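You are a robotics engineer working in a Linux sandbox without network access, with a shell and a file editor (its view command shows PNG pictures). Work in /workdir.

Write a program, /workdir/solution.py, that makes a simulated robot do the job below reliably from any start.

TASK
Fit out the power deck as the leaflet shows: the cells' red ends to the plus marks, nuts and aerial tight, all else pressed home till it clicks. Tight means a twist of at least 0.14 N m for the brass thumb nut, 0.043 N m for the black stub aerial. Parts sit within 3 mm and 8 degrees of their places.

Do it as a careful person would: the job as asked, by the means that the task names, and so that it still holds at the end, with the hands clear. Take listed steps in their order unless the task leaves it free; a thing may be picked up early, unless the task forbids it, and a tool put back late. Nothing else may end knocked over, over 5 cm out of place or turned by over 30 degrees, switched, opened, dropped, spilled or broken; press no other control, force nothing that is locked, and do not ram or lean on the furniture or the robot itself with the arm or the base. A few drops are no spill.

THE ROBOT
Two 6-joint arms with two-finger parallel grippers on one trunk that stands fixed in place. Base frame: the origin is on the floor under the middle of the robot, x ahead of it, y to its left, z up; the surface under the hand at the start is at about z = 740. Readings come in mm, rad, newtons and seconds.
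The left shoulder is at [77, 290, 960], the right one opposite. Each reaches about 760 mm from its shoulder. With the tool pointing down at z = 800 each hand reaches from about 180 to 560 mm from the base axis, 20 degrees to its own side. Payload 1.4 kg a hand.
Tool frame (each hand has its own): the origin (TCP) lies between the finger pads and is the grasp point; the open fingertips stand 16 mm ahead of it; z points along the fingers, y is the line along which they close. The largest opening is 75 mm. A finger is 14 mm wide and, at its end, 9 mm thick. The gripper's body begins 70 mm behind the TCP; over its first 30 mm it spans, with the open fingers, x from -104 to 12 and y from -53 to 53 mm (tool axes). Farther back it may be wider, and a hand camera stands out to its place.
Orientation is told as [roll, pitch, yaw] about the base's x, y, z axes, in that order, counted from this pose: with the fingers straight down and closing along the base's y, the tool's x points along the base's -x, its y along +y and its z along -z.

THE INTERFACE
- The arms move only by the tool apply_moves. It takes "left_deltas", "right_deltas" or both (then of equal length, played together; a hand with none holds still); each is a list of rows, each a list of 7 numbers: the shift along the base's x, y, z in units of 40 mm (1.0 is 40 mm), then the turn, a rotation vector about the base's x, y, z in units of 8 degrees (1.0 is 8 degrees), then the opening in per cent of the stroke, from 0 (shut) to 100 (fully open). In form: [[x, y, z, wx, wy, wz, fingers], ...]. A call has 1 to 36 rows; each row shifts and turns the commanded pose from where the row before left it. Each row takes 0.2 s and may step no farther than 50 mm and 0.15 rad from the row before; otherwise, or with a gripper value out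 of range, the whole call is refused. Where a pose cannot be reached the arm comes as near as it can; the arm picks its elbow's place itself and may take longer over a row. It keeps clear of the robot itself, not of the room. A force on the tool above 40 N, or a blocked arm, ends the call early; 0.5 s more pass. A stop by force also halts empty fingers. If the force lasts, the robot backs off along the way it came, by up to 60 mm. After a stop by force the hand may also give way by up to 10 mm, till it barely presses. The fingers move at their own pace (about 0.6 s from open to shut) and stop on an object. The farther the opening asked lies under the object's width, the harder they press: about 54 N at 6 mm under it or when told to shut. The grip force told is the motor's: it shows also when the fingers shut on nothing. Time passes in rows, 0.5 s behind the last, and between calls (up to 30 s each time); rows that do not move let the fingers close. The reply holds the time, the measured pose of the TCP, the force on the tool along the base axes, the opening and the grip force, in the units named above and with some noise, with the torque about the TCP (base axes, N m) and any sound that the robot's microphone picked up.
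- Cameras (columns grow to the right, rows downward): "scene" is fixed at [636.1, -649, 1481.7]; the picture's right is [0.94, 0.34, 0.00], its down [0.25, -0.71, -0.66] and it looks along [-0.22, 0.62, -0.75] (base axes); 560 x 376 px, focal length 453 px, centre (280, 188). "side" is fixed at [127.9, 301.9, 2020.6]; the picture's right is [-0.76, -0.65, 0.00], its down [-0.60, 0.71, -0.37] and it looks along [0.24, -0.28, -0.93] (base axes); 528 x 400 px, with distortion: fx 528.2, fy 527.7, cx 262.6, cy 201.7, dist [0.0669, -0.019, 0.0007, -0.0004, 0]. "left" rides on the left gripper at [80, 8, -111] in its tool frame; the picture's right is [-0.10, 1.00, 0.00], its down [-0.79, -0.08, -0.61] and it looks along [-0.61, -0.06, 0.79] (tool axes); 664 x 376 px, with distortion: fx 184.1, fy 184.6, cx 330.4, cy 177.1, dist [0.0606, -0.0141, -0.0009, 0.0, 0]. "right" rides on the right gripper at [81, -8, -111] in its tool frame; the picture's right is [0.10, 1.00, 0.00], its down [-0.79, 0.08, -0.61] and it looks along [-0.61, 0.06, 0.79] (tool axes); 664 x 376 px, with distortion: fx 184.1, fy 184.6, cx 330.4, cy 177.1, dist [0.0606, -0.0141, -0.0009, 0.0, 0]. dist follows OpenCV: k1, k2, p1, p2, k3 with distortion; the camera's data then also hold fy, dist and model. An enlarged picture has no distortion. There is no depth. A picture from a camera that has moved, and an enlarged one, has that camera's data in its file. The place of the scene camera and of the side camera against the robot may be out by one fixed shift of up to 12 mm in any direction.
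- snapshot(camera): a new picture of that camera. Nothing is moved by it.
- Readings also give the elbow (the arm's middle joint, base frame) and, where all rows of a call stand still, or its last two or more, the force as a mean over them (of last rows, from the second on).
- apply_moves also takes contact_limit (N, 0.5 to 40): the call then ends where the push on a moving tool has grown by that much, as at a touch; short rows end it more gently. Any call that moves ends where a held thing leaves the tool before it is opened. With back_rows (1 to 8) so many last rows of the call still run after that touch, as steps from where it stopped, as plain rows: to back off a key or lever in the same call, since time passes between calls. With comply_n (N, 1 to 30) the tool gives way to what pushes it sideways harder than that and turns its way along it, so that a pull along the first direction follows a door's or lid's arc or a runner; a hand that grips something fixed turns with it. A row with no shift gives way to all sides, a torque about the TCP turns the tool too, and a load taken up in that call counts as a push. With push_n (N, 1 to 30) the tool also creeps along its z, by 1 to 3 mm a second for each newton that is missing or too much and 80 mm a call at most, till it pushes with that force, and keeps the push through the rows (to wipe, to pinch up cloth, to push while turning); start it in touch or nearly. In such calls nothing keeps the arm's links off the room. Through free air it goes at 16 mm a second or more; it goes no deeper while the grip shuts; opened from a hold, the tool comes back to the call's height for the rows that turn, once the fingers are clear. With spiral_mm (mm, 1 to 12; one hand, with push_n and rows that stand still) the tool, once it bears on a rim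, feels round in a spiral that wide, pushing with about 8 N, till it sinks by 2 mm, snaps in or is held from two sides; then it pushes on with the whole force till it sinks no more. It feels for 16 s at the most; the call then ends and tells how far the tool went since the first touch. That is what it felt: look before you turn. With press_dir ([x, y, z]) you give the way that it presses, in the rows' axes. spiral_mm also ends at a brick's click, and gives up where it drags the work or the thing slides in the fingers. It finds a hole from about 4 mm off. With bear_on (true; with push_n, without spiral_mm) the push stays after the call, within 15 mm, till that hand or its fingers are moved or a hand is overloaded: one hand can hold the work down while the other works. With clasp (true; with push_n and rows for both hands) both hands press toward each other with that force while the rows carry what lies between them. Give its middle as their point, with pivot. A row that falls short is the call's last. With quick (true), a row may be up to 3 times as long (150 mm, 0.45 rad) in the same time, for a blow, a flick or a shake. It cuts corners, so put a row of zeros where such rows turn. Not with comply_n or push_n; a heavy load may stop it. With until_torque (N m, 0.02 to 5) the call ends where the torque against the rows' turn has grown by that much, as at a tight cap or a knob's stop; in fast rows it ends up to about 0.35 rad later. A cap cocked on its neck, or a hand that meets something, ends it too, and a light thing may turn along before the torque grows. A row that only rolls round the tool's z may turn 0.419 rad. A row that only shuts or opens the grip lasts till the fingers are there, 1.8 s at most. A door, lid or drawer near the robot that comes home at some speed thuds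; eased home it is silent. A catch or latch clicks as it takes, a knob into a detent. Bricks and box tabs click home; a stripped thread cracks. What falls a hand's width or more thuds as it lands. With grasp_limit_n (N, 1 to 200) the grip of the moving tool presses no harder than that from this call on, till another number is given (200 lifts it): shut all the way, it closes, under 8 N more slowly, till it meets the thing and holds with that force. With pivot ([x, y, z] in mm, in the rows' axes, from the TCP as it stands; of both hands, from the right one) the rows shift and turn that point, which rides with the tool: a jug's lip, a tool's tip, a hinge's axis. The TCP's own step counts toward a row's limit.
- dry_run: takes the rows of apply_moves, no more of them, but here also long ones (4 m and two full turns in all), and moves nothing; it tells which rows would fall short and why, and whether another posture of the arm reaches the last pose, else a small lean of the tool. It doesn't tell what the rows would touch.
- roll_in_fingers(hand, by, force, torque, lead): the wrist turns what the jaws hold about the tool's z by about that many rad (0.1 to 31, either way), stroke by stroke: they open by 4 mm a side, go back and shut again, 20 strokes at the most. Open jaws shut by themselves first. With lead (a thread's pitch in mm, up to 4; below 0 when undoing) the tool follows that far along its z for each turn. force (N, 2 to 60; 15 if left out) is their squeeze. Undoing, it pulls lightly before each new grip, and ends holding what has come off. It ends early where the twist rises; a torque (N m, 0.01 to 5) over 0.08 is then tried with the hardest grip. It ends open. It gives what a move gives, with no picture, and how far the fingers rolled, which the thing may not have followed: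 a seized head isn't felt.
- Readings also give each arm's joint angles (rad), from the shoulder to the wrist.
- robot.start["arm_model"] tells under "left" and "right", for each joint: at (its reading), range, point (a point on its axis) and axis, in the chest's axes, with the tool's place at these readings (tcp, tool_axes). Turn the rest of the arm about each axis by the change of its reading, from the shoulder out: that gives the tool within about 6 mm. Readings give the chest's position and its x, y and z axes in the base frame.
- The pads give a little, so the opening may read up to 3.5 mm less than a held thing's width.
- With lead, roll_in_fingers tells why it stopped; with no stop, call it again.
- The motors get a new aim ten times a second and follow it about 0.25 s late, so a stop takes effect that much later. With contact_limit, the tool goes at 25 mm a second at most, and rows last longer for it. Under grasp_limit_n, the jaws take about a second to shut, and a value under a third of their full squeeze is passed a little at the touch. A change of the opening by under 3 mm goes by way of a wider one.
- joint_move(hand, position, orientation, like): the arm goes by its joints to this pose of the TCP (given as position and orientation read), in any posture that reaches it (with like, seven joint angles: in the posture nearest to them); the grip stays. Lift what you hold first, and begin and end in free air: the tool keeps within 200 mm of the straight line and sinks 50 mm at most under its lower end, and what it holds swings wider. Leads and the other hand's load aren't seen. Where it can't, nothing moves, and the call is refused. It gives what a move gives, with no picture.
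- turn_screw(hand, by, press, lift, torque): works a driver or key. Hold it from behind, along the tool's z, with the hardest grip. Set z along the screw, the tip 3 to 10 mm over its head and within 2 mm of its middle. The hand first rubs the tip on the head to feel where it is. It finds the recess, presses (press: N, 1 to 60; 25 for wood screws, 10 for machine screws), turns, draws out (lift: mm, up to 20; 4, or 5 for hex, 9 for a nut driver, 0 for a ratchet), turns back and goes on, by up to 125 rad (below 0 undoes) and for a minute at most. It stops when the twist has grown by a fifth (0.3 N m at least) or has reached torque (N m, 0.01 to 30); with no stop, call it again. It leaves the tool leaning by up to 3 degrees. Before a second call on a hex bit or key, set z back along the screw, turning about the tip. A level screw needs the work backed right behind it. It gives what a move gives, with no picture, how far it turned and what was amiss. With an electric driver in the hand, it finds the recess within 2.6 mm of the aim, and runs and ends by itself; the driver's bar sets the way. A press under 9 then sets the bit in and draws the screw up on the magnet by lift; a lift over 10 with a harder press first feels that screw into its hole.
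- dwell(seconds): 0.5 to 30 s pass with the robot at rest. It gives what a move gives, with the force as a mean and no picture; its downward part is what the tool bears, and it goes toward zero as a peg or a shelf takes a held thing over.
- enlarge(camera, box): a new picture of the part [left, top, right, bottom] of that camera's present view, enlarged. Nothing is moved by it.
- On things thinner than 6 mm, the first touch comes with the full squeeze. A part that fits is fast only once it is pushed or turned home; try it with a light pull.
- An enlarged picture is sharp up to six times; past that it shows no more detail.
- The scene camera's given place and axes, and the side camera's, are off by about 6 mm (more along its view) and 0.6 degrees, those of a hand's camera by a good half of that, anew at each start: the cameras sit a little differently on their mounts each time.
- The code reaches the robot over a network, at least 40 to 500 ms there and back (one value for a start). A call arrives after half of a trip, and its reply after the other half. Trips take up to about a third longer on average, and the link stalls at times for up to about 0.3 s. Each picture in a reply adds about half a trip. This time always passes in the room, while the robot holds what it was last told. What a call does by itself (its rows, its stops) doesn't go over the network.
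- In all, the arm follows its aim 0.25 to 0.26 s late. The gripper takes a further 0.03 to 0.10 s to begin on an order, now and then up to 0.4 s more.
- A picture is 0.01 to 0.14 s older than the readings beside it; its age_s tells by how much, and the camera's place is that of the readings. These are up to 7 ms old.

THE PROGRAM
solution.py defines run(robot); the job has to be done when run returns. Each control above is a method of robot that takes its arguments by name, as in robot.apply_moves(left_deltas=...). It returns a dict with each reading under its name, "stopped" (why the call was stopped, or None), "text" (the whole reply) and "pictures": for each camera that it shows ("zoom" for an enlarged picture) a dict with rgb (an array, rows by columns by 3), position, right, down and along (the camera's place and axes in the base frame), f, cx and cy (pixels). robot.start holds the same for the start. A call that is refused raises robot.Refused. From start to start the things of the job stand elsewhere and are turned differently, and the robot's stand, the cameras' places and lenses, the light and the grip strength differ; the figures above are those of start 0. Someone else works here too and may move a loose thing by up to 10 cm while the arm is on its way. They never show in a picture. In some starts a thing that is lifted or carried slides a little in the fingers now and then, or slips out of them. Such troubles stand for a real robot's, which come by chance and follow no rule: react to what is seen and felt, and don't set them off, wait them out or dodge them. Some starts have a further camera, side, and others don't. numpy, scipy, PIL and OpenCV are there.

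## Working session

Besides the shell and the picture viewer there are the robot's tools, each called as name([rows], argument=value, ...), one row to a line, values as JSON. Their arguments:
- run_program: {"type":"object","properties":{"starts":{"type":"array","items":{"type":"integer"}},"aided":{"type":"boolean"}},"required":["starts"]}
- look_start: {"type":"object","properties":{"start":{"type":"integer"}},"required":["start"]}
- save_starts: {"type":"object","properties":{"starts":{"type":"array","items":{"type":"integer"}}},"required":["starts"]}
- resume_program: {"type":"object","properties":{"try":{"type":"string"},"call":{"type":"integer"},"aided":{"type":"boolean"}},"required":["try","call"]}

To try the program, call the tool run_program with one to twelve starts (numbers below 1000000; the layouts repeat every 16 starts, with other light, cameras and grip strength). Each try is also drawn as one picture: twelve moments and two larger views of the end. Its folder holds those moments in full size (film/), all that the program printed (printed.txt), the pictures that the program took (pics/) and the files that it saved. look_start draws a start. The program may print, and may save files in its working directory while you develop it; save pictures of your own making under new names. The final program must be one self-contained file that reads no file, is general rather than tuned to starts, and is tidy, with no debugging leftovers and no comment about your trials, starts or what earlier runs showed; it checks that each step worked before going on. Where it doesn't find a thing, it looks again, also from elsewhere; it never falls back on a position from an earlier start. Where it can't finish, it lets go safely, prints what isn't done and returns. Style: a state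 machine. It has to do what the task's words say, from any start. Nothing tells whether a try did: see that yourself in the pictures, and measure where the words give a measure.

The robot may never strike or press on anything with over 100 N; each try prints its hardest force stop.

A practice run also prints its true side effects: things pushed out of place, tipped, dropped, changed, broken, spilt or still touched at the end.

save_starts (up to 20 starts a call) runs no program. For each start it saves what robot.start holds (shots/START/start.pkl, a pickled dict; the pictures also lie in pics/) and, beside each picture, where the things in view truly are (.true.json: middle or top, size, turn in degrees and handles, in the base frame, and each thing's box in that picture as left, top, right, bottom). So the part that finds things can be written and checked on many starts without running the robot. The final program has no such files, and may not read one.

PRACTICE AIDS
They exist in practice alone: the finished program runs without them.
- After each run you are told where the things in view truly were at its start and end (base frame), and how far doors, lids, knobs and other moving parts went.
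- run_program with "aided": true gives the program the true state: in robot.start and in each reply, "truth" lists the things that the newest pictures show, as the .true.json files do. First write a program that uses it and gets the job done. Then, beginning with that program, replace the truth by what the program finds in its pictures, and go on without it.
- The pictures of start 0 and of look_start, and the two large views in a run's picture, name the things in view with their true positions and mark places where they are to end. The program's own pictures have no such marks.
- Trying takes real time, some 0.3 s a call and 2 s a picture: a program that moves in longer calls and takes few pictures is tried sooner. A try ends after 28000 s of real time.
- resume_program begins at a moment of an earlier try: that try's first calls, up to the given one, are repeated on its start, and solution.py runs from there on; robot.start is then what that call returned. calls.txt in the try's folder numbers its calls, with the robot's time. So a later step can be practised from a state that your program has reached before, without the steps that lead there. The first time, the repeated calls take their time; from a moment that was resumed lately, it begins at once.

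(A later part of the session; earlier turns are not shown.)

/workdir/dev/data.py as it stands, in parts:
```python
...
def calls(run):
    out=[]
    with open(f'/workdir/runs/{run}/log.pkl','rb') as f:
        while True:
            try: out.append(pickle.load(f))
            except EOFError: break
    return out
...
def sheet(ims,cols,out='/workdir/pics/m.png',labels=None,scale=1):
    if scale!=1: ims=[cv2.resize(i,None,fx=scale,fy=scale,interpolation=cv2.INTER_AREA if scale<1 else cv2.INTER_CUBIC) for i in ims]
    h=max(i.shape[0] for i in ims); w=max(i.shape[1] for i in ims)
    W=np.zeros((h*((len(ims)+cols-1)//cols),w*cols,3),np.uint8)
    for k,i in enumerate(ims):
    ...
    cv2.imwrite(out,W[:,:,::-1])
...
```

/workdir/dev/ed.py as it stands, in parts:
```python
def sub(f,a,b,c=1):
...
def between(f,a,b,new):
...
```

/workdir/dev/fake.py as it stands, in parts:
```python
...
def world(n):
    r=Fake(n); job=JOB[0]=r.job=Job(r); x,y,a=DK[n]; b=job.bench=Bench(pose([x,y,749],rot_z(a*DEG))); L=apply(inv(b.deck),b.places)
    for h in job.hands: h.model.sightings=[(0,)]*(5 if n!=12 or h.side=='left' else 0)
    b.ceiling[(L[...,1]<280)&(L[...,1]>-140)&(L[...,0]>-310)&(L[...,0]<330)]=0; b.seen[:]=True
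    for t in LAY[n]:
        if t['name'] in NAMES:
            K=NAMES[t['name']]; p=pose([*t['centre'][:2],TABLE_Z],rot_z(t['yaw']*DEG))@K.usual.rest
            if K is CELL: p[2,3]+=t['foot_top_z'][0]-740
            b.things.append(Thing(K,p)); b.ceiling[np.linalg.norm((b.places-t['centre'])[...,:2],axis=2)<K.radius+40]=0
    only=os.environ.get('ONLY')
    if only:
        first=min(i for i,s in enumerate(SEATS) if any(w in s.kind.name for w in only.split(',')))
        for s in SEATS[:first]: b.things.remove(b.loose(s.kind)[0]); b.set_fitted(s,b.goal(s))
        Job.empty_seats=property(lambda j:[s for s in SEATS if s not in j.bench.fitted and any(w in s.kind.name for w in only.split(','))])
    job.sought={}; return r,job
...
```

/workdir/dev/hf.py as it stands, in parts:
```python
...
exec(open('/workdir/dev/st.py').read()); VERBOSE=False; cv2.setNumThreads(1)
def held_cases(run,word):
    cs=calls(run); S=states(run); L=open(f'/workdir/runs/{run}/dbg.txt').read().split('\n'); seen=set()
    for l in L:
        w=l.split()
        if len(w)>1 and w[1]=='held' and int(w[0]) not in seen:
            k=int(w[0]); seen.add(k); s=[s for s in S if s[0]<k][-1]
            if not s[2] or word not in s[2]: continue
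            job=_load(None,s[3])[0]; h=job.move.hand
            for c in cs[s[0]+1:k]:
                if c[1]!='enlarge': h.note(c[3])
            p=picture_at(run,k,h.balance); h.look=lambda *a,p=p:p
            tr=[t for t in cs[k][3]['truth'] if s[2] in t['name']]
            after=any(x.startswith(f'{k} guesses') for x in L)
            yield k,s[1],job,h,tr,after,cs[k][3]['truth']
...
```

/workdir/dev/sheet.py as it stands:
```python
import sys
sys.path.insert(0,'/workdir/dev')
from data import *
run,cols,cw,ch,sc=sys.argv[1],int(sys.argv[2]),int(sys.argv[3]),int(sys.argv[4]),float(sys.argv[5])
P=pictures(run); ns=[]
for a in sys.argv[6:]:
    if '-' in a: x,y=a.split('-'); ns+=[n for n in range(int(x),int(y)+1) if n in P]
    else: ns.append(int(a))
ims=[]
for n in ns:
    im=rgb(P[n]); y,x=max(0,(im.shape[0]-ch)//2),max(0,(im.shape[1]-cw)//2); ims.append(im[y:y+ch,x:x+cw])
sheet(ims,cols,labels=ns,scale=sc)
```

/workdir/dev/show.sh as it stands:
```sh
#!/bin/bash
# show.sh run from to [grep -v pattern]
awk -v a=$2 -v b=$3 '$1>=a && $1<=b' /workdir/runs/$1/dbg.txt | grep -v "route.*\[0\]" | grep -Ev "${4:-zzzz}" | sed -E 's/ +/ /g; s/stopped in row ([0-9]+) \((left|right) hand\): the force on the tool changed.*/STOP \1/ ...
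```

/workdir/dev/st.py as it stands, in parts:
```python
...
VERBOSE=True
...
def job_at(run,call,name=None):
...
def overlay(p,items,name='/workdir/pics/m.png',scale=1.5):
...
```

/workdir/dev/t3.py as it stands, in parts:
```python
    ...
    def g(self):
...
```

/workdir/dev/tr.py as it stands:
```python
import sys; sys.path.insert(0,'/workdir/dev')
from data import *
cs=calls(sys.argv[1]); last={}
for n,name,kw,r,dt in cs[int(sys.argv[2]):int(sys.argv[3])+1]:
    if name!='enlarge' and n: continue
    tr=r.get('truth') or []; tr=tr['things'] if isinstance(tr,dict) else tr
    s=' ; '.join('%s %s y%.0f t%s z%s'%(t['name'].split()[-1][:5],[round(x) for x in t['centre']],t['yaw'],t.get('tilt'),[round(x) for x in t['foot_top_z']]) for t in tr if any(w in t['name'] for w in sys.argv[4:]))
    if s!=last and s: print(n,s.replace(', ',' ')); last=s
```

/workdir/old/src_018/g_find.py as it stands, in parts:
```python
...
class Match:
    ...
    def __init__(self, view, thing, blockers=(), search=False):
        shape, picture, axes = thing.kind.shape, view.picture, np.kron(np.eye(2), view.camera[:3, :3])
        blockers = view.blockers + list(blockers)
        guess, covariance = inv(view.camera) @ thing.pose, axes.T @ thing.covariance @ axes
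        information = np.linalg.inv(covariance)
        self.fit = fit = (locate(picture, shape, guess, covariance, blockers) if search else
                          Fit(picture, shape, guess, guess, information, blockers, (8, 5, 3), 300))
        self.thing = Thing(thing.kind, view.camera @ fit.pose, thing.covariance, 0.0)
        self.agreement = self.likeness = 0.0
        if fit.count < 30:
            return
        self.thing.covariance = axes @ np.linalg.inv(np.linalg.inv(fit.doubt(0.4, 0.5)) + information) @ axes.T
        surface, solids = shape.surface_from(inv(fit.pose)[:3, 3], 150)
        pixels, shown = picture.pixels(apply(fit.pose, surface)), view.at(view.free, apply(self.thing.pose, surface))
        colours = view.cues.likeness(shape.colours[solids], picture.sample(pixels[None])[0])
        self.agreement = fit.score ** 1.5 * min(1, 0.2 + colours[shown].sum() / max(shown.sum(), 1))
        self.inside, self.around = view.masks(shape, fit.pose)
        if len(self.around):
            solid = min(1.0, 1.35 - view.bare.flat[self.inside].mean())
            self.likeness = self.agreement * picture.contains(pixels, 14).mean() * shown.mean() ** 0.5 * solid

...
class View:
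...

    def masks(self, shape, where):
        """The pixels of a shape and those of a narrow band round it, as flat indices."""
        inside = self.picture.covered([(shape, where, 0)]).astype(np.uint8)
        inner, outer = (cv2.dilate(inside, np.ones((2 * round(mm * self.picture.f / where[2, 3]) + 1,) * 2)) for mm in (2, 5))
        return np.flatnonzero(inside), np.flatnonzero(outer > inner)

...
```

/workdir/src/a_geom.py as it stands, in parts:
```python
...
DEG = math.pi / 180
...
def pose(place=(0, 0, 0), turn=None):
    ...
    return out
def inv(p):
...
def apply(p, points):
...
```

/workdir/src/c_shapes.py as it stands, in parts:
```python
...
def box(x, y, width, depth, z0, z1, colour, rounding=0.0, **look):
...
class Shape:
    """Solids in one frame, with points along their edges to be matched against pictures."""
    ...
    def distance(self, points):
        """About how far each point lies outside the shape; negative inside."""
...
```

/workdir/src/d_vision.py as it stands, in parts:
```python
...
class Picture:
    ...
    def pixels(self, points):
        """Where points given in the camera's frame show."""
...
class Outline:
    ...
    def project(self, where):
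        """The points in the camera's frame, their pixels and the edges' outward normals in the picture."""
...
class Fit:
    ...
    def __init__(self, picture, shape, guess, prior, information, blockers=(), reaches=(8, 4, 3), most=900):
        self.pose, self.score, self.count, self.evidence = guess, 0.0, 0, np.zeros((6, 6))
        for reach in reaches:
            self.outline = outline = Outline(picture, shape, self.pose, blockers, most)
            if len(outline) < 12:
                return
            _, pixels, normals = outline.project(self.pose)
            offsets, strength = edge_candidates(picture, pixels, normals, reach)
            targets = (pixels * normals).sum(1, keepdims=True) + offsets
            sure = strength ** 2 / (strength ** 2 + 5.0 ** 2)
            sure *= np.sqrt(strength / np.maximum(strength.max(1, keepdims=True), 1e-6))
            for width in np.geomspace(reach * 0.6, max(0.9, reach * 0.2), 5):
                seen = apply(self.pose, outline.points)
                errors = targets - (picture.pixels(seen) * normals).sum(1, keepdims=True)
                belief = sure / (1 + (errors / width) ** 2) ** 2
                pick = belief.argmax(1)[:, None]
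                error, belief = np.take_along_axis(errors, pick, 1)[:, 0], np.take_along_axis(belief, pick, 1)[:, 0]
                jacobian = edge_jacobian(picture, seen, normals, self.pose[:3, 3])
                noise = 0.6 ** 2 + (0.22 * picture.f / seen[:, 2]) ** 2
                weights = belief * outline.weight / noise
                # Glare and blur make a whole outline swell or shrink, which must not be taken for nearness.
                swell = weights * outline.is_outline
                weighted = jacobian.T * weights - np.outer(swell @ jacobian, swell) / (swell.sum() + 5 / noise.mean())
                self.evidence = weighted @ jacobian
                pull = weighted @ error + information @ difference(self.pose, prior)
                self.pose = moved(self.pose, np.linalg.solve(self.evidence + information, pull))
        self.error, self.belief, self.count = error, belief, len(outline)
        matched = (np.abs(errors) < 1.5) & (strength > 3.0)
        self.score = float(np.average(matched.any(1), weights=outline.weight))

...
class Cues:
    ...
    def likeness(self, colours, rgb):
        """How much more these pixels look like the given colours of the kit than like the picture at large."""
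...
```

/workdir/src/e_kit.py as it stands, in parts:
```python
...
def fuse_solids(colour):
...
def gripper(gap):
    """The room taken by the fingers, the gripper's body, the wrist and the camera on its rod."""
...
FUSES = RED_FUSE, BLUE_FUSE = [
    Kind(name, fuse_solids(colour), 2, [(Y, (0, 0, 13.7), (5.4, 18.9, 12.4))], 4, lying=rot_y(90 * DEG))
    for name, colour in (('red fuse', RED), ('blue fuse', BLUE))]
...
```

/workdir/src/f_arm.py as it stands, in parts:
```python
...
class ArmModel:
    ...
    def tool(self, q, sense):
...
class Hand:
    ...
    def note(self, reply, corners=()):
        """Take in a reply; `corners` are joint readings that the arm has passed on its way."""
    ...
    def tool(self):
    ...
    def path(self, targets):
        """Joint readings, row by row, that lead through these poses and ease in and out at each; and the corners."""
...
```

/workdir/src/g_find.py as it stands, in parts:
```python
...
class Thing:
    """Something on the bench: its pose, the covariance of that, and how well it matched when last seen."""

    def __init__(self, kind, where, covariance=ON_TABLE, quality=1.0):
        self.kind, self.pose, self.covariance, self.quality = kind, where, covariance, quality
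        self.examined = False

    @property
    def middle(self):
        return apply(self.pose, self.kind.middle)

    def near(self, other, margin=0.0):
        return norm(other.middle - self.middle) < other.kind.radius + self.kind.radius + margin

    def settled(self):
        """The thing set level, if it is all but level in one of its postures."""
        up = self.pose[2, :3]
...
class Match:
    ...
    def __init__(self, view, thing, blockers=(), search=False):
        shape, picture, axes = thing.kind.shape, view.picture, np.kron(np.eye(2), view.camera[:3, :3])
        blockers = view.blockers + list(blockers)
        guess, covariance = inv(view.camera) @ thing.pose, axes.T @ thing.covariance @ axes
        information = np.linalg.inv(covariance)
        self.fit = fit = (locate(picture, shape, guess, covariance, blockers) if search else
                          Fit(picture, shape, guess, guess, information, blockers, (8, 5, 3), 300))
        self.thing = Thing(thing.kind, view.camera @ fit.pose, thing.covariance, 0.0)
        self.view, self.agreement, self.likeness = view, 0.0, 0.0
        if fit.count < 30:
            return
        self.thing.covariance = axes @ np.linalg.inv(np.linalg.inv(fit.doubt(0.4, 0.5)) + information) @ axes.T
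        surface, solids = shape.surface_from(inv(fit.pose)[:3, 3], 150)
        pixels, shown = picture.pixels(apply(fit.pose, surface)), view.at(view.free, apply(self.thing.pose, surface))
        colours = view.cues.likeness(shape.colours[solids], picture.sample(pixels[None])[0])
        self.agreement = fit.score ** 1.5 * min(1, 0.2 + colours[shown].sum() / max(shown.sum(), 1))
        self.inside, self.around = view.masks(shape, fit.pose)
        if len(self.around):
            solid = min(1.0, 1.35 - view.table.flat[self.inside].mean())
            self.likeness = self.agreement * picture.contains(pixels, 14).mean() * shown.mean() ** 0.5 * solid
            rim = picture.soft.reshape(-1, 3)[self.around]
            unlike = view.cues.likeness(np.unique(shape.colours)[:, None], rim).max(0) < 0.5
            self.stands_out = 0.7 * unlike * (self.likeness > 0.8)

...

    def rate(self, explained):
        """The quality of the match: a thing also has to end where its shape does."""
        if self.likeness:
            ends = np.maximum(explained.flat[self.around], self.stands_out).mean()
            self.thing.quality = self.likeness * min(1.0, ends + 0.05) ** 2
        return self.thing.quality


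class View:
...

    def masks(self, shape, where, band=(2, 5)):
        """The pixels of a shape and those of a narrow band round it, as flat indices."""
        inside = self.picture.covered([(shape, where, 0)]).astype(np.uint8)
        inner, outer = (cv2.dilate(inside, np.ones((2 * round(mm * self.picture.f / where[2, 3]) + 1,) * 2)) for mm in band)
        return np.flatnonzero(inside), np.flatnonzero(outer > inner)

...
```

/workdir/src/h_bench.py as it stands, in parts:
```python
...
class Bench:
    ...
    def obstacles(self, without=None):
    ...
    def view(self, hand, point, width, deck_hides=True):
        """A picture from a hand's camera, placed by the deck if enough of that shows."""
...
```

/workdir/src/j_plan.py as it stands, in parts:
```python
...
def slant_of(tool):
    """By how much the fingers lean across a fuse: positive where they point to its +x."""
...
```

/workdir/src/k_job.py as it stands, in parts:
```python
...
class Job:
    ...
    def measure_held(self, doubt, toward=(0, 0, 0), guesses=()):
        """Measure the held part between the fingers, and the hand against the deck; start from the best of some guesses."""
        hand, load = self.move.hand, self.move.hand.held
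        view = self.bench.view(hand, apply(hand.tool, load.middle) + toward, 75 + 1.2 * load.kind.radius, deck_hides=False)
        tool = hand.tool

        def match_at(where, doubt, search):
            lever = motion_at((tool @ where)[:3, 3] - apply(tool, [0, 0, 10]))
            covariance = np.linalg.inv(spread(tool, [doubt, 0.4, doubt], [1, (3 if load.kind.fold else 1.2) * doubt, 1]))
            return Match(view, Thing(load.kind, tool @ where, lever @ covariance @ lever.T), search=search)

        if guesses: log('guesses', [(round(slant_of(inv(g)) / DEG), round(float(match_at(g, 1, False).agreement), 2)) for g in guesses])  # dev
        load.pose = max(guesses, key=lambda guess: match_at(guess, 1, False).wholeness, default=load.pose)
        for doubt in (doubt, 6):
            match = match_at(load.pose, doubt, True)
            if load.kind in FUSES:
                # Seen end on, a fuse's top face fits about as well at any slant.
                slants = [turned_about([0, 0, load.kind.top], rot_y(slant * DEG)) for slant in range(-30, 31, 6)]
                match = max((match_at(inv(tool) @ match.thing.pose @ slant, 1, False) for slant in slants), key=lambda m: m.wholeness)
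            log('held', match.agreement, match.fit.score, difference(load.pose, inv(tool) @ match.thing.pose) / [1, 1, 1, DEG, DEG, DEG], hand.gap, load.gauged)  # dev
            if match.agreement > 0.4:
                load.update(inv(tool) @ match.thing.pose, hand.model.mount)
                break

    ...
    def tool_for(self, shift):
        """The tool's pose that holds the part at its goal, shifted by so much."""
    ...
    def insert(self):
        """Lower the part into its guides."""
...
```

```bash
cd /workdir && cat > /tmp/v.py <<'EOF'
import sys; a=sys.argv[1:]; __name__='x'
exec(open('/workdir/dev/hf.py').read())
ims=[];M=[]
_M=Match
class Match(_M):
    def __init__(s,*a,**k): super().__init__(*a,**k); M.append(s)
for spec in a:
  run,ks=spec.split(':'); ks=list(map(int,ks.split(',')))
  for k,state,job,h,tr,after,_ in held_cases('019_start'+run,'fuse'):
    if k in ks:
        M.clear(); job.measure_held(2); T=inv(h.tool)
        print(run,k,'true tilt',tr[0]['tilt'],'tool tilt %.0f'%(slant_of(h.tool)/DEG),' '.join('%.0f:%.2f/%.2f'%(slant_of(inv(T@m.thing.pose))/DEG,m.agreement,m.wholeness) for m in M))
        m=max(M[1:],key=lambda m:m.wholeness); p=m.view.picture
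        im=overlay(p,[(m.thing.kind.shape,m.fit.pose)],None,2); c=(p.pixels(apply(m.fit.pose,[0,0,15]))*2).astype(int)
        _,band=m.view.masks(m.thing.kind.shape,m.fit.pose,(.4,1.6))
        L=m.view.cues.likeness(m.thing.kind.shape.colours[0],p.soft); L=cv2.resize((L*255).astype(np.uint8),None,fx=2,fy=2)
        y,x=max(0,c[1]-130),max(0,c[0]-170); ims+=[im[y:y+260,x:x+340],np.dstack([L[y:y+260,x:x+340]]*3)]
sheet(ims,4)
EOF
python3 /tmp/v.py 85:215,247,380 81:129,338 83:162
```

```text
85 215 true tilt 35 tool tilt -0 40:0.84/0.84 8:0.13/0.11 20:0.34/0.30 22:0.41/0.36 30:1.00/0.87 34:0.76/0.70 40:0.84/0.84 46:0.68/0.68 48:0.49/0.49 60:0.25/0.25 67:0.19/0.19 70:0.35/0.35
85 247 true tilt 8 tool tilt -0 30:0.80/0.79 -4:0.16/0.16 6:0.18/0.18 13:0.45/0.45 16:0.54/0.54 25:0.44/0.43 30:0.80/0.79 36:0.47/0.46 48:0.49/0.48 49:0.52/0.52 55:0.28/0.27 59:0.17/0.17
85 380 true tilt 0 tool tilt -0 7:0.60/0.39 -18:0.27/0.13 -17:0.28/0.14 -12:0.37/0.19 -6:0.25/0.16 1:0.31/0.16 7:0.60/0.39 14:0.66/0.61 19:0.82/0.67 24:0.62/0.50 31:0.70/0.57 39:0.44/0.36
81 129 true tilt 45 tool tilt -4 49:0.72/0.70 21:0.37/0.30 28:1.00/0.78 31:0.66/0.52 38:0.84/0.70 43:0.79/0.74 49:0.72/0.70 55:0.21/0.20 59:0.24/0.24 65:0.31/0.30 71:0.31/0.30 78:0.18/0.18
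81 338 true tilt 8 tool tilt -6 41:0.66/0.62 13:0.49/0.49 13:0.52/0.52 25:0.44/0.42 31:1.00/0.94 32:0.70/0.66 41:0.66/0.62 46:0.62/0.58 52:0.15/0.14 59:0.17/0.16 64:0.16/0.12 69:0.14/0.11
83 162 true tilt 13 tool tilt -1 19:0.68/0.68 -10:0.16/0.16 -5:0.16/0.16 4:0.17/0.17 8:0.19/0.19 14:0.64/0.64 19:0.69/0.69 25:0.61/0.41 31:0.38/0.24 35:0.52/0.34 44:0.25/0.17 54:0.20/0.10
```

View /workdir/pics/m.png

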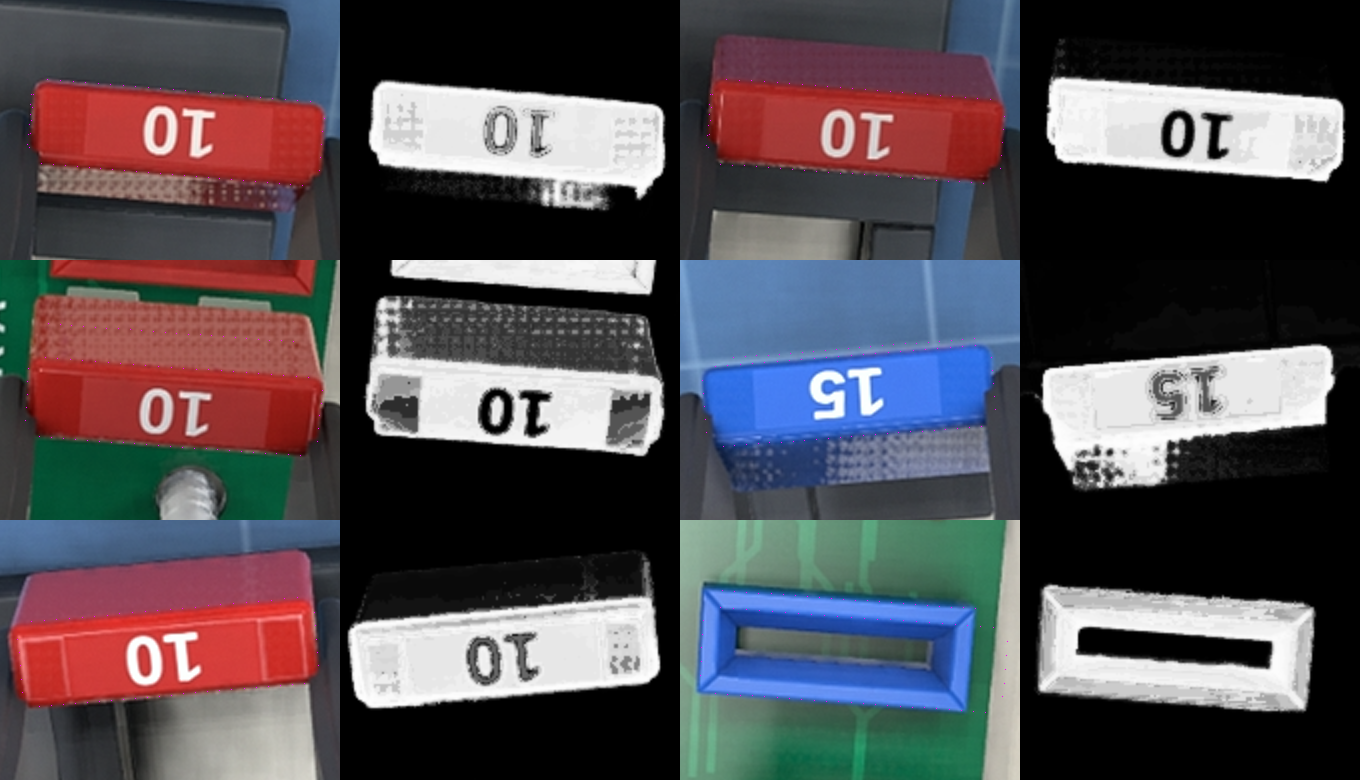

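```bash
cd /workdir && sed -i 's/        self.score = float(np.average(matched.any(1), weights=outline.weight))/        self.matched = matched.any(1)\n        self.score = float(np.average(self.matched, weights=outline.weight))/' src/d_vision.py && cat > /tmp/v.py <<'EOF'
import sys; a=sys.argv[1:]; __name__='x'
exec(open('/workdir/dev/hf.py').read())
ims=[];M=[]
_M=Match
class Match(_M):
    def __init__(s,*a,**k): super().__init__(*a,**k); M.append(s)
for spec in a:
  run,ks=spec.split(':'); ks=list(map(int,ks.split(',')))
  for k,state,job,h,tr,after,_ in held_cases('019_start'+run,'fuse'):
    if k in ks:
        M.clear(); job.measure_held(2); T=inv(h.tool)
        m=min(M[1:],key=lambda m:abs(math.acos(m.thing.pose[2,2])/DEG-tr[0]['tilt'])-slant_of(inv(T@m.thing.pose))*3); p=m.view.picture; print(k,slant_of(inv(T@m.thing.pose))/DEG,m.fit.score,m.fit.count)
        im=cv2.resize(p.rgb.clip(0,255).astype(np.uint8),None,fx=2.5,fy=2.5,interpolation=cv2.INTER_CUBIC); c=(p.pixels(apply(m.fit.pose,[0,0,15]))*2.5).astype(int)
        for (x,y),ok in zip((m.fit.outline.project(m.fit.pose)[1]+.5)*2.5,m.fit.matched): cv2.circle(im,(int(x),int(y)),2,(0,255,0) if ok else (255,255,0),-1)
        y,x=max(0,c[1]-140),max(0,c[0]-220); ims+=[im[y:y+280,x:x+440]]
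sheet(ims,3)
EOF
python3 /tmp/v.py 85:215,247,380 81:129,338 88:301
```

```text
215 39.912582665671444 0.9272727272727272 70
247 12.587139348851712 0.7891566265060241 114
380 7.338590249390206 0.9157509157509158 126
129 49.39327236426326 0.9631901840490795 79
338 13.406546803582607 0.8482905982905984 108
301 3.0035872570566946 0.7320388349514564 118
```

View /workdir/pics/m.png

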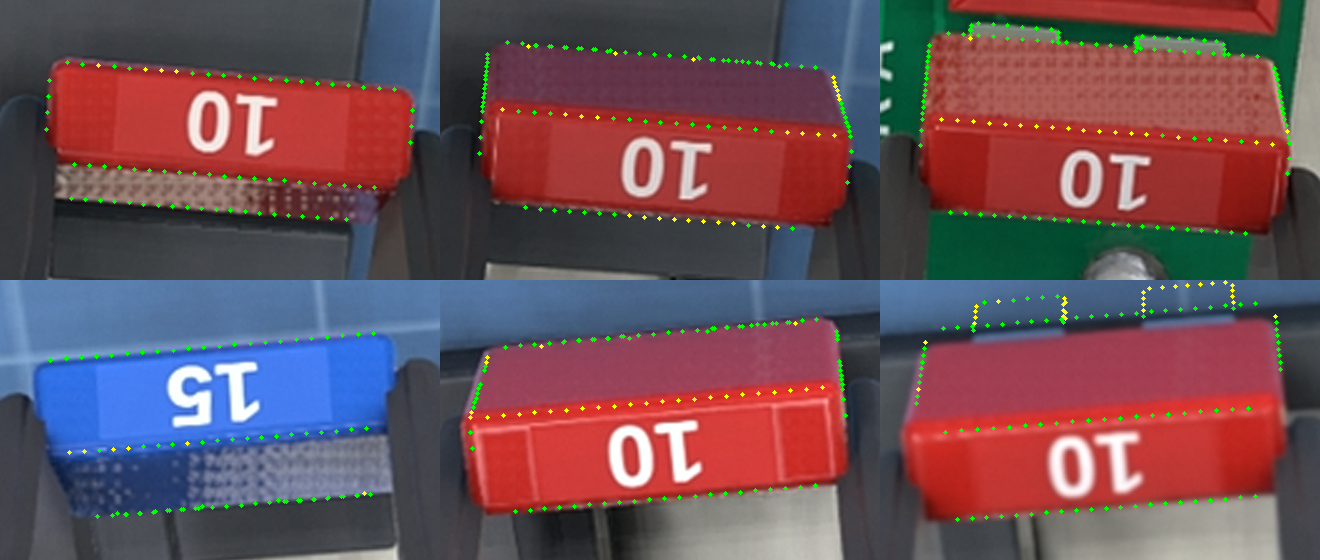

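```bash
cd /workdir && cat > /tmp/e1.py <<'EOF'
import sys; sys.path.insert(0,'/workdir/dev')
from ed import *
between('src/g_find.py','    @property\n    def wholeness','    def rate(self, explained):','')
sub('src/g_find.py','self.view, self.agreement, self.likeness = view, 0.0, 0.0','self.agreement = self.likeness = 0.0')
sub('src/g_find.py','def masks(self, shape, where, band=(2, 5)):','def masks(self, shape, where):')
sub('src/g_find.py','for mm in band)','for mm in (2, 5))')
sub('src/k_job.py',"False).wholeness, default","False).fit.support, default")
sub('src/k_job.py',"key=lambda m: m.wholeness","key=lambda m: m.fit.support")
sub('src/d_vision.py','''        self.matched = matched.any(1)
        self.score = float(np.average(self.matched, weights=outline.weight))
''','''        self.score = float(np.average(matched.any(1), weights=outline.weight))
        self.support = outline.weight.sum() * (self.score - SUP)
''')
sub('src/d_vision.py','''        self.pose, self.score, self.count, self.evidence = guess, 0.0, 0, np.zeros((6, 6))''','''        self.pose, self.score, self.support, self.count, self.evidence = guess, 0.0, 0.0, 0, np.zeros((6, 6))''')
sub('dev/hf.py',"def held_cases","import os; SUP=float(os.environ.get('SUP',.4)); RND=float(os.environ.get('RND',.6))\nfor K,c in zip(FUSES,(RED,BLUE)): K.shape=Shape([box(0,0,5.4,18.9,7.5,19.9,c,RND)]+fuse_solids(c)[1:],.8)\ndef held_cases")
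EOF
python3 /tmp/e1.py; export OPENBLAS_NUM_THREADS=1; R="019_start81 019_start88 019_start85"; (SUP=.4 RND=.6 python3 dev/hf.py fuse $R > /tmp/a &  SUP=.4 RND=.3 python3 dev/hf.py fuse $R >/tmp/b; wait); cat /tmp/a /tmp/b
```

```text
019_start81 16 of 47 169:1/7 !! 179*:25/3 !! 181:50/9 !! 194*:31/9 !! 196:30/7 !! 206*:29/7 !! 208:25/7 !! 219*:23/6 !! 221:48/7 !! 223:45/5 !! 236*:28/5 !! 238:35/3 !! 252*:39/3 !! 254:26/3 !! 352*:20/6 !! 396:26/7 !!
019_start88 4 of 21 331*:24/3 !! 333:25/3 !! 351:36/1 !! 353:35/1 !!
019_start85 7 of 34 104:15/46 !! 123:44/1 !! 125:45/1 !! 158:39/1 !! 215:24/35 !! 232:43/12 !! 353:15/6 !!
019_start81 14 of 47 106:95/90 !! 169:1/7 !! 179*:26/3 !! 181:50/9 !! 194*:32/9 !! 196:30/7 !! 206*:15/7 !! 208:31/7 !! 221:48/7 !! 223:45/5 !! 236*:37/5 !! 238:35/3 !! 252*:24/3 !! 254:26/3 !!
019_start88 1 of 21 351:36/1 !!
019_start85 11 of 34 121*:5/1 !! 123:44/1 !! 125:45/1 !! 138*:9/0 !! 140:50/5 !! 158:40/1 !! 215:64/35 !! 232:43/12 !! 247:43/8 !! 276:44/7 !! 378*:19/12 !!
```

```bash
cd /workdir && cat > dev/pv.py <<'EOF'
# strokes: planned and true outcome
import sys; sys.path.insert(0,'/workdir/dev')
from data import *
for run in sys.argv[2:]:
    cs=calls(run); L=[re.sub(r'[\[\]]',' ',l).split() for l in open(f'/workdir/runs/{run}/dbg.txt')]; n=0; name=''
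    for i,w in enumerate(L):
        if len(w)>3 and w[1]=='plan': name=w[2]; n=0
        if len(w)>2 and w[1]=='pivot':
            n+=1
            if n>int(sys.argv[1]): continue
            j=next((j for j in range(i+1,len(L)) if L[j][1] in('now','TROUBLE','pivot')),None)
            if j is None or L[j][1]!='now': print(run,w[0],'aborted'); continue
            S=[x for x in L[i:j] if x[1]=='stroke']; T=lambda k:[(t['tilt'],t['foot_top_z'][0]) for t in cs[int(k)][3].get('truth',[]) if name+' fuse' in t['name']]
            f=lambda x:'%.0f'%float(x)
            print(run[-2:],w[0],name,'wall',f(w[3]),f(w[4]),f(w[5]),'lean',f(w[7]),'slant',f(w[9]),'by',f(w[11]),'| true',T(w[0]),'->',T(L[j][0]),'est',f(L[j][3]),f(L[j][-1]),'| short',S[-1][3],'F',max(float(s[7]) for s in S),'lag',min(float(s[11]) for s in S),'grip',S[-1][-1])
EOF
python3 dev/pv.py 2 019_start{81,83,85,88}; W=150 dev/show.sh 019_start88 107 178 'sight|route|stroke'
```

```text
81 129 blue wall 106 -55 -3 lean 45 slant 49 by 45 | true [(45, 758.0)] -> [(3, 745.0)] est 36 30 | short -0.88 F 4.57 lag -7.67 grip 5.4
81 149 blue wall 0 -55 -3 lean 35 slant 38 by 35 | true [(8, 754.0)] -> [(5, 747.0)] est 10 6 | short 0.38 F 3.96 lag -3.96 grip 6.1
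81 273 red wall 106 -55 -3 lean 35 slant 41 by 35 | true [(35, 759.0)] -> [(5, 746.0)] est 33 25 | short -0.47 F 6.02 lag -8.04 grip 5.7
81 292 red wall 0 -55 -3 lean 25 slant 31 by 25 | true [(5, 756.0)] -> [(4, 745.0)] est 39 31 | short -0.19 F 3.08 lag -5.32 grip 5.8
83 109 blue wall 106 -55 -3 lean 45 slant 50 by 45 | true [(44, 756.0)] -> [(8, 744.0)] est 32 25 | short -0.61 F 4.1 lag -11.24 grip 4.2
83 128 blue wall 115 -46 -3 lean 25 slant 32 by 25 | true [(9, 755.0)] -> [(6, 746.0)] est 35 27 | short 0.33 F 3.2 lag -3.94 grip 5.1
83 284 red wall -115 46 -1 lean 55 slant 82 by 55 | true [(49, 755.0)] -> [(44, 750.0)] est 80 51 | short 9.07 F 5.6 lag -12.15 grip 5.9
83 301 red wall -115 -46 -1 lean 55 slant 80 by 55 | true [(48, 758.0)] -> [(45, 751.0)] est 13 14 | short 9.66 F 4.4 lag -12.36 grip 5.0
85 104 blue wall 106 -55 -3 lean 45 slant 47 by 45 | true [(46, 756.0)] -> [(1, 744.0)] est 31 27 | short -0.76 F 6.63 lag -11.28 grip 4.3
85 125 blue wall 0 -55 -3 lean 45 slant 50 by 45 | true [(1, 752.0)] -> [(0, 746.0)] est 35 30 | short -0.07 F 2.88 lag -0.82 grip 6.2
85 215 red wall 115 -46 -3 lean 35 slant 40 by 35 | true [(35, 757.0)] -> [(11, 747.0)] est 31 23 | short 0.05 F 4.94 lag -10.35 grip 7.3
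85 232 red wall 115 -46 -3 lean 25 slant 30 by 25 | true [(12, 754.0)] -> [(7, 746.0)] est 30 23 | short -0.34 F 3.74 lag -5.5 grip 6.4
88 236 red wall 106 -55 -3 lean 45 slant 49 by 45 | true [(46, 758.0)] -> [(4, 749.0)] est 31 25 | short -1.41 F 4.55 lag -9.14 grip 6.2
88 256 red wall 106 -55 -3 lean 25 slant 31 by 25 | true [(4, 757.0)] -> [(4, 751.0)] est 31 25 | short 0.32 F 4.22 lag -2.16 grip 6.9
107 observe left [-174.5 89.51 1.28] [('charger', 0.91), ('thumb nut', 0.9), ('blue fuse', 0.61)]
107 plan blue fuse left tilt 82.5 cost 5.2 seat [ -4. -16. 1.7] width 18.9 [12.08 0. 16.79] 0.3
109 close 0.37 0.59 [ -3.16 0.17 2.32 -3.18 0.46 -11.3 ] lowest 2.08
120 pick miss [ 1.21 0.82 -0.36] touch True True gap 17.5 [2.14 0.11 0.85]
124 held 0.52 0.77 [ 0.38 -0.15 -6.81 0.36 31.04 -0.23] 17.5 False
124 replan tilt 113.54 cost 6.0 None False
126 held 0.72 0.94 [ 0.31 0.05 -0.5 0.16 1.32 -0.07] 17.5 False
128 down 9.07
131 == choose t 325.9 cpu 97
133 observe left [-175.03 84.13 6.55] [('charger', 0.91), ('thumb nut', 0.87), ('blue fuse', 0.8)]
133 plan blue fuse left tilt 75.0 cost 4.07 seat [ -4. -16. 1.7] width 18.9 [11.73 0. 19.05] 0.3
135 close 0.85 0.9 [-1.14 0.22 -0.26 -0.22 0.15 0.59] lowest 0.19
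141 pick miss [ 1.09 0.45 -8.79] touch True True gap 29.4 [-4.6 0.8 1.3]
143 == choose t 343.3 cpu 101
145 observe left [-187.29 76.94 -6.06] [('charger', 0.93), ('blue fuse', 0.92)]
145 plan blue fuse left tilt 75.0 cost 6.5 seat [ -4. -16. 1.7] width 18.9 [11.73 0. 19.05] 0.3
147 close 0.85 0.9 [-1.14 0.49 0.12 -0.32 -0.12 0.27] lowest 0.17
151 pick miss [ 1.58 -0.56 -9.41] touch True True gap 29.6 [ 3.9 -0.2 -0.7]
153 == choose t 357.9 cpu 105
155 observe left [-187.52 76.88 -6.08] [('charger', 0.93), ('blue fuse', 0.92)]
155 plan blue fuse left tilt 90.0 cost 8.63 seat [ -4. -16. 1.7] width 18.9 [13.7 0. 14. ] 0.3
157 close 0.73 0.86 [-0.09 0.31 -0. -0.42 0.13 0.09] lowest -0.0
162 pick miss [ 1.06 -0.15 -8.82] touch True True gap 29.5 [ 2.7 -0.7 2.1]
164 == choose t 372.8 cpu 108
166 observe left [-187.48 77.92 -6.22] [('blue fuse', 0.96), ('charger', 0.92)]
166 plan blue fuse left tilt 75.0 cost 10.25 seat [ -4. -16. 1.7] width 18.9 [11.73 0. 19.05] 0.3
168 close 0.84 0.89 [-0.49 0.3 0.39 -0.2 0.02 0.29] lowest 0.47
174 pick miss [ 1.76 -0.48 -8.77] touch True True gap 29.5 [ 0.1 -0.6 -0.1]
176 == choose t 395.3 cpu 117
178 observe left [-187.36 77.1 -5.8 ] [('charger', 0.94), ('blue fuse', 0.93), ('relay', 0.36)]
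178 GIVE UP many tries
178 == choose t 397.3 cpu 119
```

```bash
cd /workdir && python3 dev/sheet.py 019_start88 3 440 300 .8 109 135 157; cp pics/m.png pics/a.png;  python3 dev/sheet.py 019_start82 3 440 300 .8 $(grep " held " runs/019_start82/dbg.txt | awk '$1>304{print $1}' | uniq | head -6); python3 -c "
import cv2,numpy as np
cv2.imwrite('pics/m.png',np.vstack([cv2.imread('pics/a.png'),cv2.imread('pics/m.png')]))"; W=150 dev/show.sh 019_start82 304 365 'sight|route'; python3 dev/tr.py 019_start82 304 365 receiver
```

```text
304 observe left [-194.58 25.79 1.19] [('receiver', 0.97), ('cell', 0.75)]
304 plan receiver left tilt 7.5 cost 0.61 seat [ 30. -33. 0.] width 35.7 [ 1.11 -0. 22.43] 0.3
306 close 0.92 0.98 [ 3.2 -0.13 0.57 -0.03 -0.09 -0.08] lowest 0.88
312 pick miss [-0.35 0.4 -0.18] touch False False gap 34.5 [ 0.33 -0.32 1.75]
315 held 0.7 0.91 [-0.88 0.02 0.89 0.19 -1.04 0.18] 34.5 False
315 align [ 1.82 1.32 9.51 -0.01 -1.03 0.15] [0. 0.]
318 held 0.69 0.93 [-0.14 -0.03 0.12 0.05 -0. 0.04] 34.5 False
318 align [ 0.15 -0.89 0.69 0.05 0.03 0.1 ] [0. 0.]
323 push 29.21 [-2.1 1.7 10. ] [ 1.05 0.06 -4.5 ] 34.6
323 at [ 0.02 -1.15 5.68] [-0.31 0.2 0. ] F [-2.1 1.7 10. ] lag [ 1.05 0.06 -4.5 ]
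324 held 0.7 0.93 [-0.05 0. 0.06 -0.13 -0.24 0.04] 34.6 False
324 gauge [-0.21 -0.98 5.42] 5.7 [-2.1 1.7 10. ]
327 held 0.7 0.92 [-0.22 -0.06 0.45 0.1 0.21 -0.06] 34.5 True
327 align [ 0.04 0.81 -1.29 0.05 0.07 0.02] [0.25 0. ]
331 push 31.53 [ 1.1 0.3 12.2] [-0.28 -0.93 -5.16] 34.4
331 at [-0.64 0.92 8.2 ] [-0.12 0.08 -0.09] F [ 1.1 0.3 12.2] lag [-0.28 -0.93 -5.16]
332 held 0.69 0.91 [-0.19 0.03 0.21 -0.04 -0.16 0.03] 34.4 True
335 held 0.68 0.93 [-0.18 -0.08 0.43 0.08 0.18 -0.03] 34.4 True
335 align [ 0.38 0.9 0.15 -0.05 0.18 -0.06] [ 0. -0.25]
339 push 31.26 [-2.1 2. 12.3] [-0.25 -0.88 -5.02] 34.6
339 at [-0.91 0.31 7.92] [-0.35 0.07 -0.06] F [-2.1 2. 12.3] lag [-0.25 -0.88 -5.02]
340 held 0.68 0.92 [-0.19 0.04 0.23 -0.08 -0.15 0.01] 34.6 True
343 held 0.7 0.92 [-0.17 -0.07 0.4 0.06 0.16 -0.02] 34.6 True
343 align [ 0.32 0.51 0.97 -0.03 0.37 -0.08] [-0.25 -0.5 ]
347 at [-0.46 -0.9 5.78] [-0.5 0.23 -0.13] F [-0.9 1.7 8.5] lag [ 0.44 -0.53 -3.94]
348 held 0.65 0.9 [-0.18 0.07 0.18 -0.17 -0.25 -0.01] 34.6 True
351 held 0.65 0.92 [-0.22 -0.1 0.48 0.13 0.19 -0.03] 34.6 True
351 align [ 0. 0.32 -0.96 0.06 0.18 -0.06] [ 0. -0.75]
355 push 29.66 [-1.4 1.5 8.6] [ 1.12 -1.23 -4.24] 34.6
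355 at [-0.1 -0.93 6.31] [-0.28 0.17 -0.13] F [-1.4 1.5 8.6] lag [ 1.12 -1.23 -4.24]
356 held 0.66 0.91 [-0.17 0.07 0.19 -0.16 -0.2 0. ] 34.6 True
359 held 0.71 0.92 [-0.21 -0.1 0.46 0.15 0.21 -0.02] 34.4 True
359 align [ 0.03 0.06 0.11 0.04 0.19 -0.15] [ 0.25 -1. ]
363 push 29.77 [-2. 1.6 9.2] [ 0.63 -1.63 -3.65] 34.7
363 at [ 0.15 -0.44 6.41] [-0.26 0.16 -0.16] F [-2. 1.6 9.2] lag [ 0.63 -1.63 -3.65]
364 held 0.65 0.91 [-0.19 0.07 0.23 -0.15 -0.19 0. ] 34.7 True
304 recei [405 234 750] y-1 t0 z[740 761]
315 recei [349 11 779] y-90 t0 z[768 790]
318 recei [348 9 770] y-90 t1 z[759 781]
324 recei [347 10 764] y-90 t1 z[753 774]
327 recei [349 11 767] y-90 t1 z[757 778]
332 recei [349 10 766] y-90 t1 z[755 776]
335 recei [349 10 769] y-90 t1 z[758 780]
340 recei [349 10 766] y-90 t1 z[755 777]
343 recei [348 10 770] y-90 t1 z[759 780]
348 recei [348 10 764] y-90 t1 z[753 775]
351 recei [348 9 768] y-90 t1 z[757 778]
356 recei [348 10 764] y-90 t1 z[753 775]
359 recei [349 9 769] y-90 t1 z[758 779]
364 recei [348 10 764] y-90 t1 z[753 774]
```

View /workdir/pics/m.png

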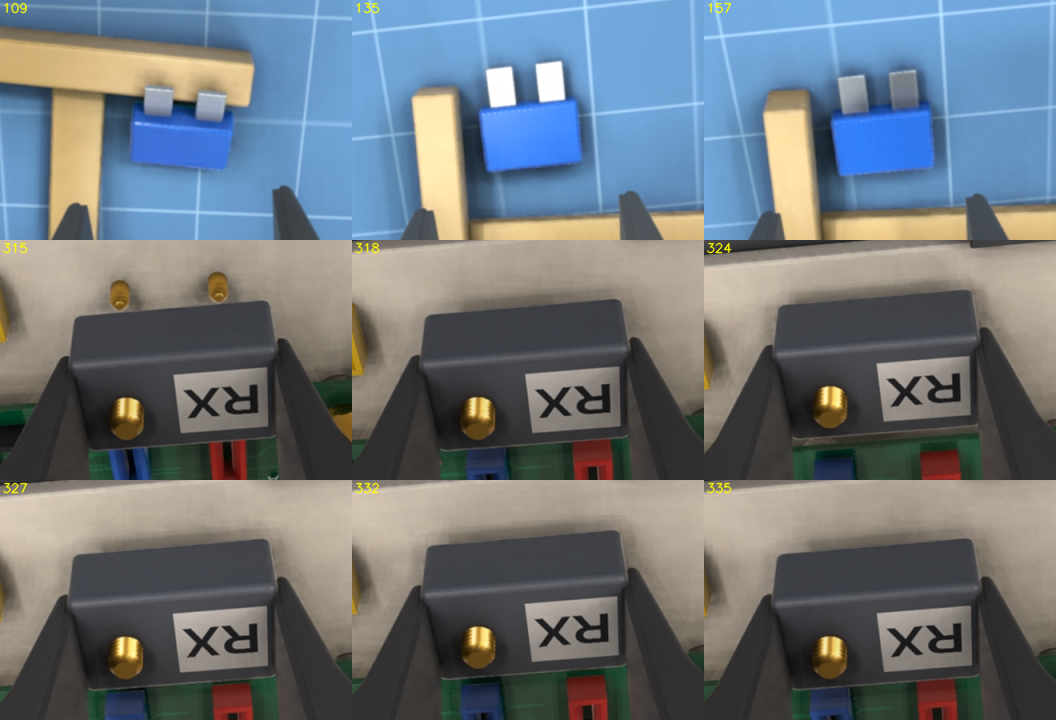

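```bash
cd /workdir && cat > /tmp/t.py <<'EOF'
exec(open('/workdir/dev/st.py').read()); VERBOSE=False
run=sys.argv[1]; cs=calls(run); job=job_at(run,int(sys.argv[2])); h=job.move.hand; D=job.bench.deck
for c in cs[int(sys.argv[2]):int(sys.argv[3])+1]:
    if c[1]=='enlarge': continue
    h.note(c[3]); print(c[0],apply(inv(D),h.tool[:3,3]),'F',h.force@D[:3,:3],'T',h.torque@D[:3,:3],c[3].get('heard',''))
print((inv(D)@h.tool)[:3,:3]); o=job.bench.obstacles(); T=job.tool_for([0,0,2]); g=gripper(35); d=g.distance(apply(inv(T),o.known)); k=d.argmin(); print(d[k],apply(inv(D),o.known[k]),apply(inv(T),o.known[k]))
EOF
python3 /tmp/t.py 019_start82 318 323; python3 /tmp/t.py 019_start82 327 331 | head -6;  python3 /tmp/t.py 019_start82 343 347 | head -6; W=150 dev/show.sh 019_start80 335 387 'sight|route|held'; python3 dev/tr.py 019_start80 335 387 receiver;  python3 dev/tr.py 019_start82 364 550 receiver | awk '$9 ~ /z\[75[0-5]|z\[74/ || $8 ~ /z\[75[0-5]/' | cut -d' ' -f1,3,4,6- | tr '\n' ';'
```

```text
state (318, 'insert', 'receiver')
319 [ 31.47 -35.19  33.97] F [0.7  0.08 0.6 ] T [-0.03  0.03  0.02] 
320 [ 31.42 -34.9   30.79] F [ 0.26 -1.51  0.1 ] T [ 0.02 -0.01  0.03] 
321 [ 31.07 -35.83  29.09] F [ 0.3  -0.21  2.8 ] T [0.12 0.08 0.02] 
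322 [ 30.86 -35.82  29.02] F [ 0.59 -0.41  5.5 ] T [ 0.18  0.18 -0.01] 
323 [ 30.19 -36.24  29.21] F [-1.75 -2.06 10.  ] T [0.35 0.2  0.08] 
[[ 0.   -1.   -0.01]
 [-0.99 -0.    0.11]
 [-0.11  0.01 -0.99]]
5.091713 [-1.03 -9.69 27.2 ] [-25.67  31.01   1.33]
state (327, 'insert', 'receiver')
328 [ 29.5  -34.22  31.36] F [ 0.19 -0.5  -0.5 ] T [-0.01 -0.01  0.01] 
329 [ 29.29 -34.04  30.79] F [-1.64 -1.66  2.3 ] T [ 0.03 -0.    0.  ] 
330 [ 29.23 -34.06  31.  ] F [-1.3   0.13  7.6 ] T [-0.02  0.01 -0.02] 
331 [ 29.44 -34.04  31.53] F [-0.27  1.11 12.2 ] T [ 0.08 -0.    0.01] 
[[ 0.   -1.   -0.  ]
state (343, 'insert', 'receiver')
344 [ 30.55 -34.34  32.14] F [ 0.21  0.6  -0.3 ] T [ 0.01  0.01 -0.02] 
345 [ 30.45 -35.03  29.48] F [-1.64 -1.86  0.9 ] T [ 0.02  0.03 -0.03] 
346 [ 30.35 -35.13  29.72] F [-1.31 -0.27  4.2 ] T [0.07 0.1  0.  ] 
347 [ 29.69 -35.69  29.14] F [-1.72 -0.86  8.5 ] T [0.26 0.22 0.  ] 
[[ 0.   -1.   -0.01]
336 align [ 1.63 0.67 6.27 -0.26 -0.67 0.04] [0. 0.]
339 align [ 0.29 0.24 -0.49 -0.11 -0.17 -0.02] [0. 0.]
344 push 29.08 [-0.1 -1.5 7.3] [-0.32 -0.54 -4.25] 34.5
345 push 28.73 [ 0. -1.1 10.5] [-0.46 -0.61 -5.68] 34.5
345 at [-0.67 -0.12 3.2 ] [ 0.12 -0.04 -0.05] F [ 0. -1.1 10.5] lag [-0.46 -0.61 -5.68]
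349 align [-0.15 -0.44 -0.44 -0.21 -0.21 0.02] [ 0.75 -0.25]
354 push 28.46 [-1.6 -0.3 6. ] [ 0.79 -0.26 -4.02] 34.5
355 push 28.66 [ 0.9 -1.9 10.5] [ 0.78 -0.56 -5.64] 34.5
355 at [-0.68 0.44 2.88] [-0.07 0.08 0.05] F [ 0.9 -1.9 10.5] lag [ 0.78 -0.56 -5.64]
357 push 28.61 [ 0.6 -3.3 12.4] [ 0.64 -0.27 -7.51] 34.5
358 push 28.8 [ 1. -1.8 15.4] [ 1.18 -0.22 -9.33] 34.5
359 push 28.59 [ 0.4 -1.7 16.7] [ 1.34 -0.4 -11.15] 34.5
360 push 28.4 [-0.7 -1.9 18.7] [ 1.52 -0.61 -12.88] 34.5
361 push 28.43 [-0.7 -1. 22.1] [ 1.73 -0.95 -14.5 ] 34.5
361 pressed False 2.67 [-0.7 -1. 22.1]
365 result receiver 0.67 [-0.29 -0.08 1.65] [0.02 0.01 0.49] False
371 said snap
372 push 31.65 [1. 0.6 7.2] [ 0.7 0.59 -5.36] 0.1
373 push 31.89 [ 2.2 -2.3 11. ] [ 1.01 0.79 -7.37] 0.1
374 push 31.68 [ 2.5 -0.3 12. ] [ 1.54 0.75 -9.11] 0.1
375 push 31.6 [ 2.1 -1.8 15.3] [ 2.1 0.69 -10.75] 0.1
376 push 31.67 [ 2.5 -1.2 17.7] [ 2.47 0.59 -12.69] 0.1
377 push 31.15 [-1.2 2.7 18.6] [ 2.77 0.37 -14.55] 0.1
378 push 31.14 [ 0. 1.8 21.9] [ 3. -0. -16.31] 0.1
379 push 30.91 [ 2. 1.3 24.1] [ 3.75 -0.29 -17.98] 0.1
380 push 30.77 [ 0.3 2. 25.8] [ 4.32 -0.51 -19.85] 0.1
381 push 29.84 [ 0.6 3.5 27.1] [ 5.42 -1.47 -21.01] 0.1
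382 push 28.76 [ 1.2 2.5 29.2] [ 5.72 -2.07 -21.88] 0.1
383 push 27.28 [ 2.2 1.1 30. ] [ 6.62 -2.89 -22.54] 0.1
384 push 25.76 [ 2.3 1.9 31.8] [ 7.43 -3.52 -23. ] 0.1
384 pushed True [ 2.3 1.9 31.8]
387 result receiver 0.62 [ 0.32 -0.43 0.58] [-1.03 -0.1 -0.07] True
387 == choose t 908.0 cpu 170
336 recei [349 -90 775] y-90 t0 z[765 786]
339 recei [348 -90 769] y-90 t1 z[758 779]
346 recei [347 -90 762] y-90 t0 z[751 772]
349 recei [348 -91 769] y-90 t0 z[758 779]
365 recei [347 -90 761] y-90 t0 z[750 771]
387 recei [347 -91 760] y-90 t0 z[749 770]
364 [348 10 y-90 t1 z[753 774];372 [348 10 y-90 t1 z[753 775];382 [349 9 y-90 t1 z[755 777];393 [348 10 y-90 t1 z[753 775];402 [348 10 y-90 t1 z[753 775];411 [348 10 y-90 t1 z[753 775];422 [349 9 y-90 t1 z[755 776];432 [348 10 y-90 t1 z[753 775];442 [350 10 y-90 t1 z[755 776];454 [347 10 y-90 t1 z[753 774];463 [349 10 y-90 t1 z[755 777];476 [348 11 y-90 t1 z[753 774];486 [349 10 y-90 t1 z[755 777];495 [347 11 y-90 t1 z[753 775];504 [348 10 y-90 t1 z[753 775];513 [348 10 y-90 t1 z[753 775];525 [348 8 y-90 t1 z[755 776];538 [350 9 y-90 t1 z[755 776];548 [350 11 y-90 t1 z[755 776];
```

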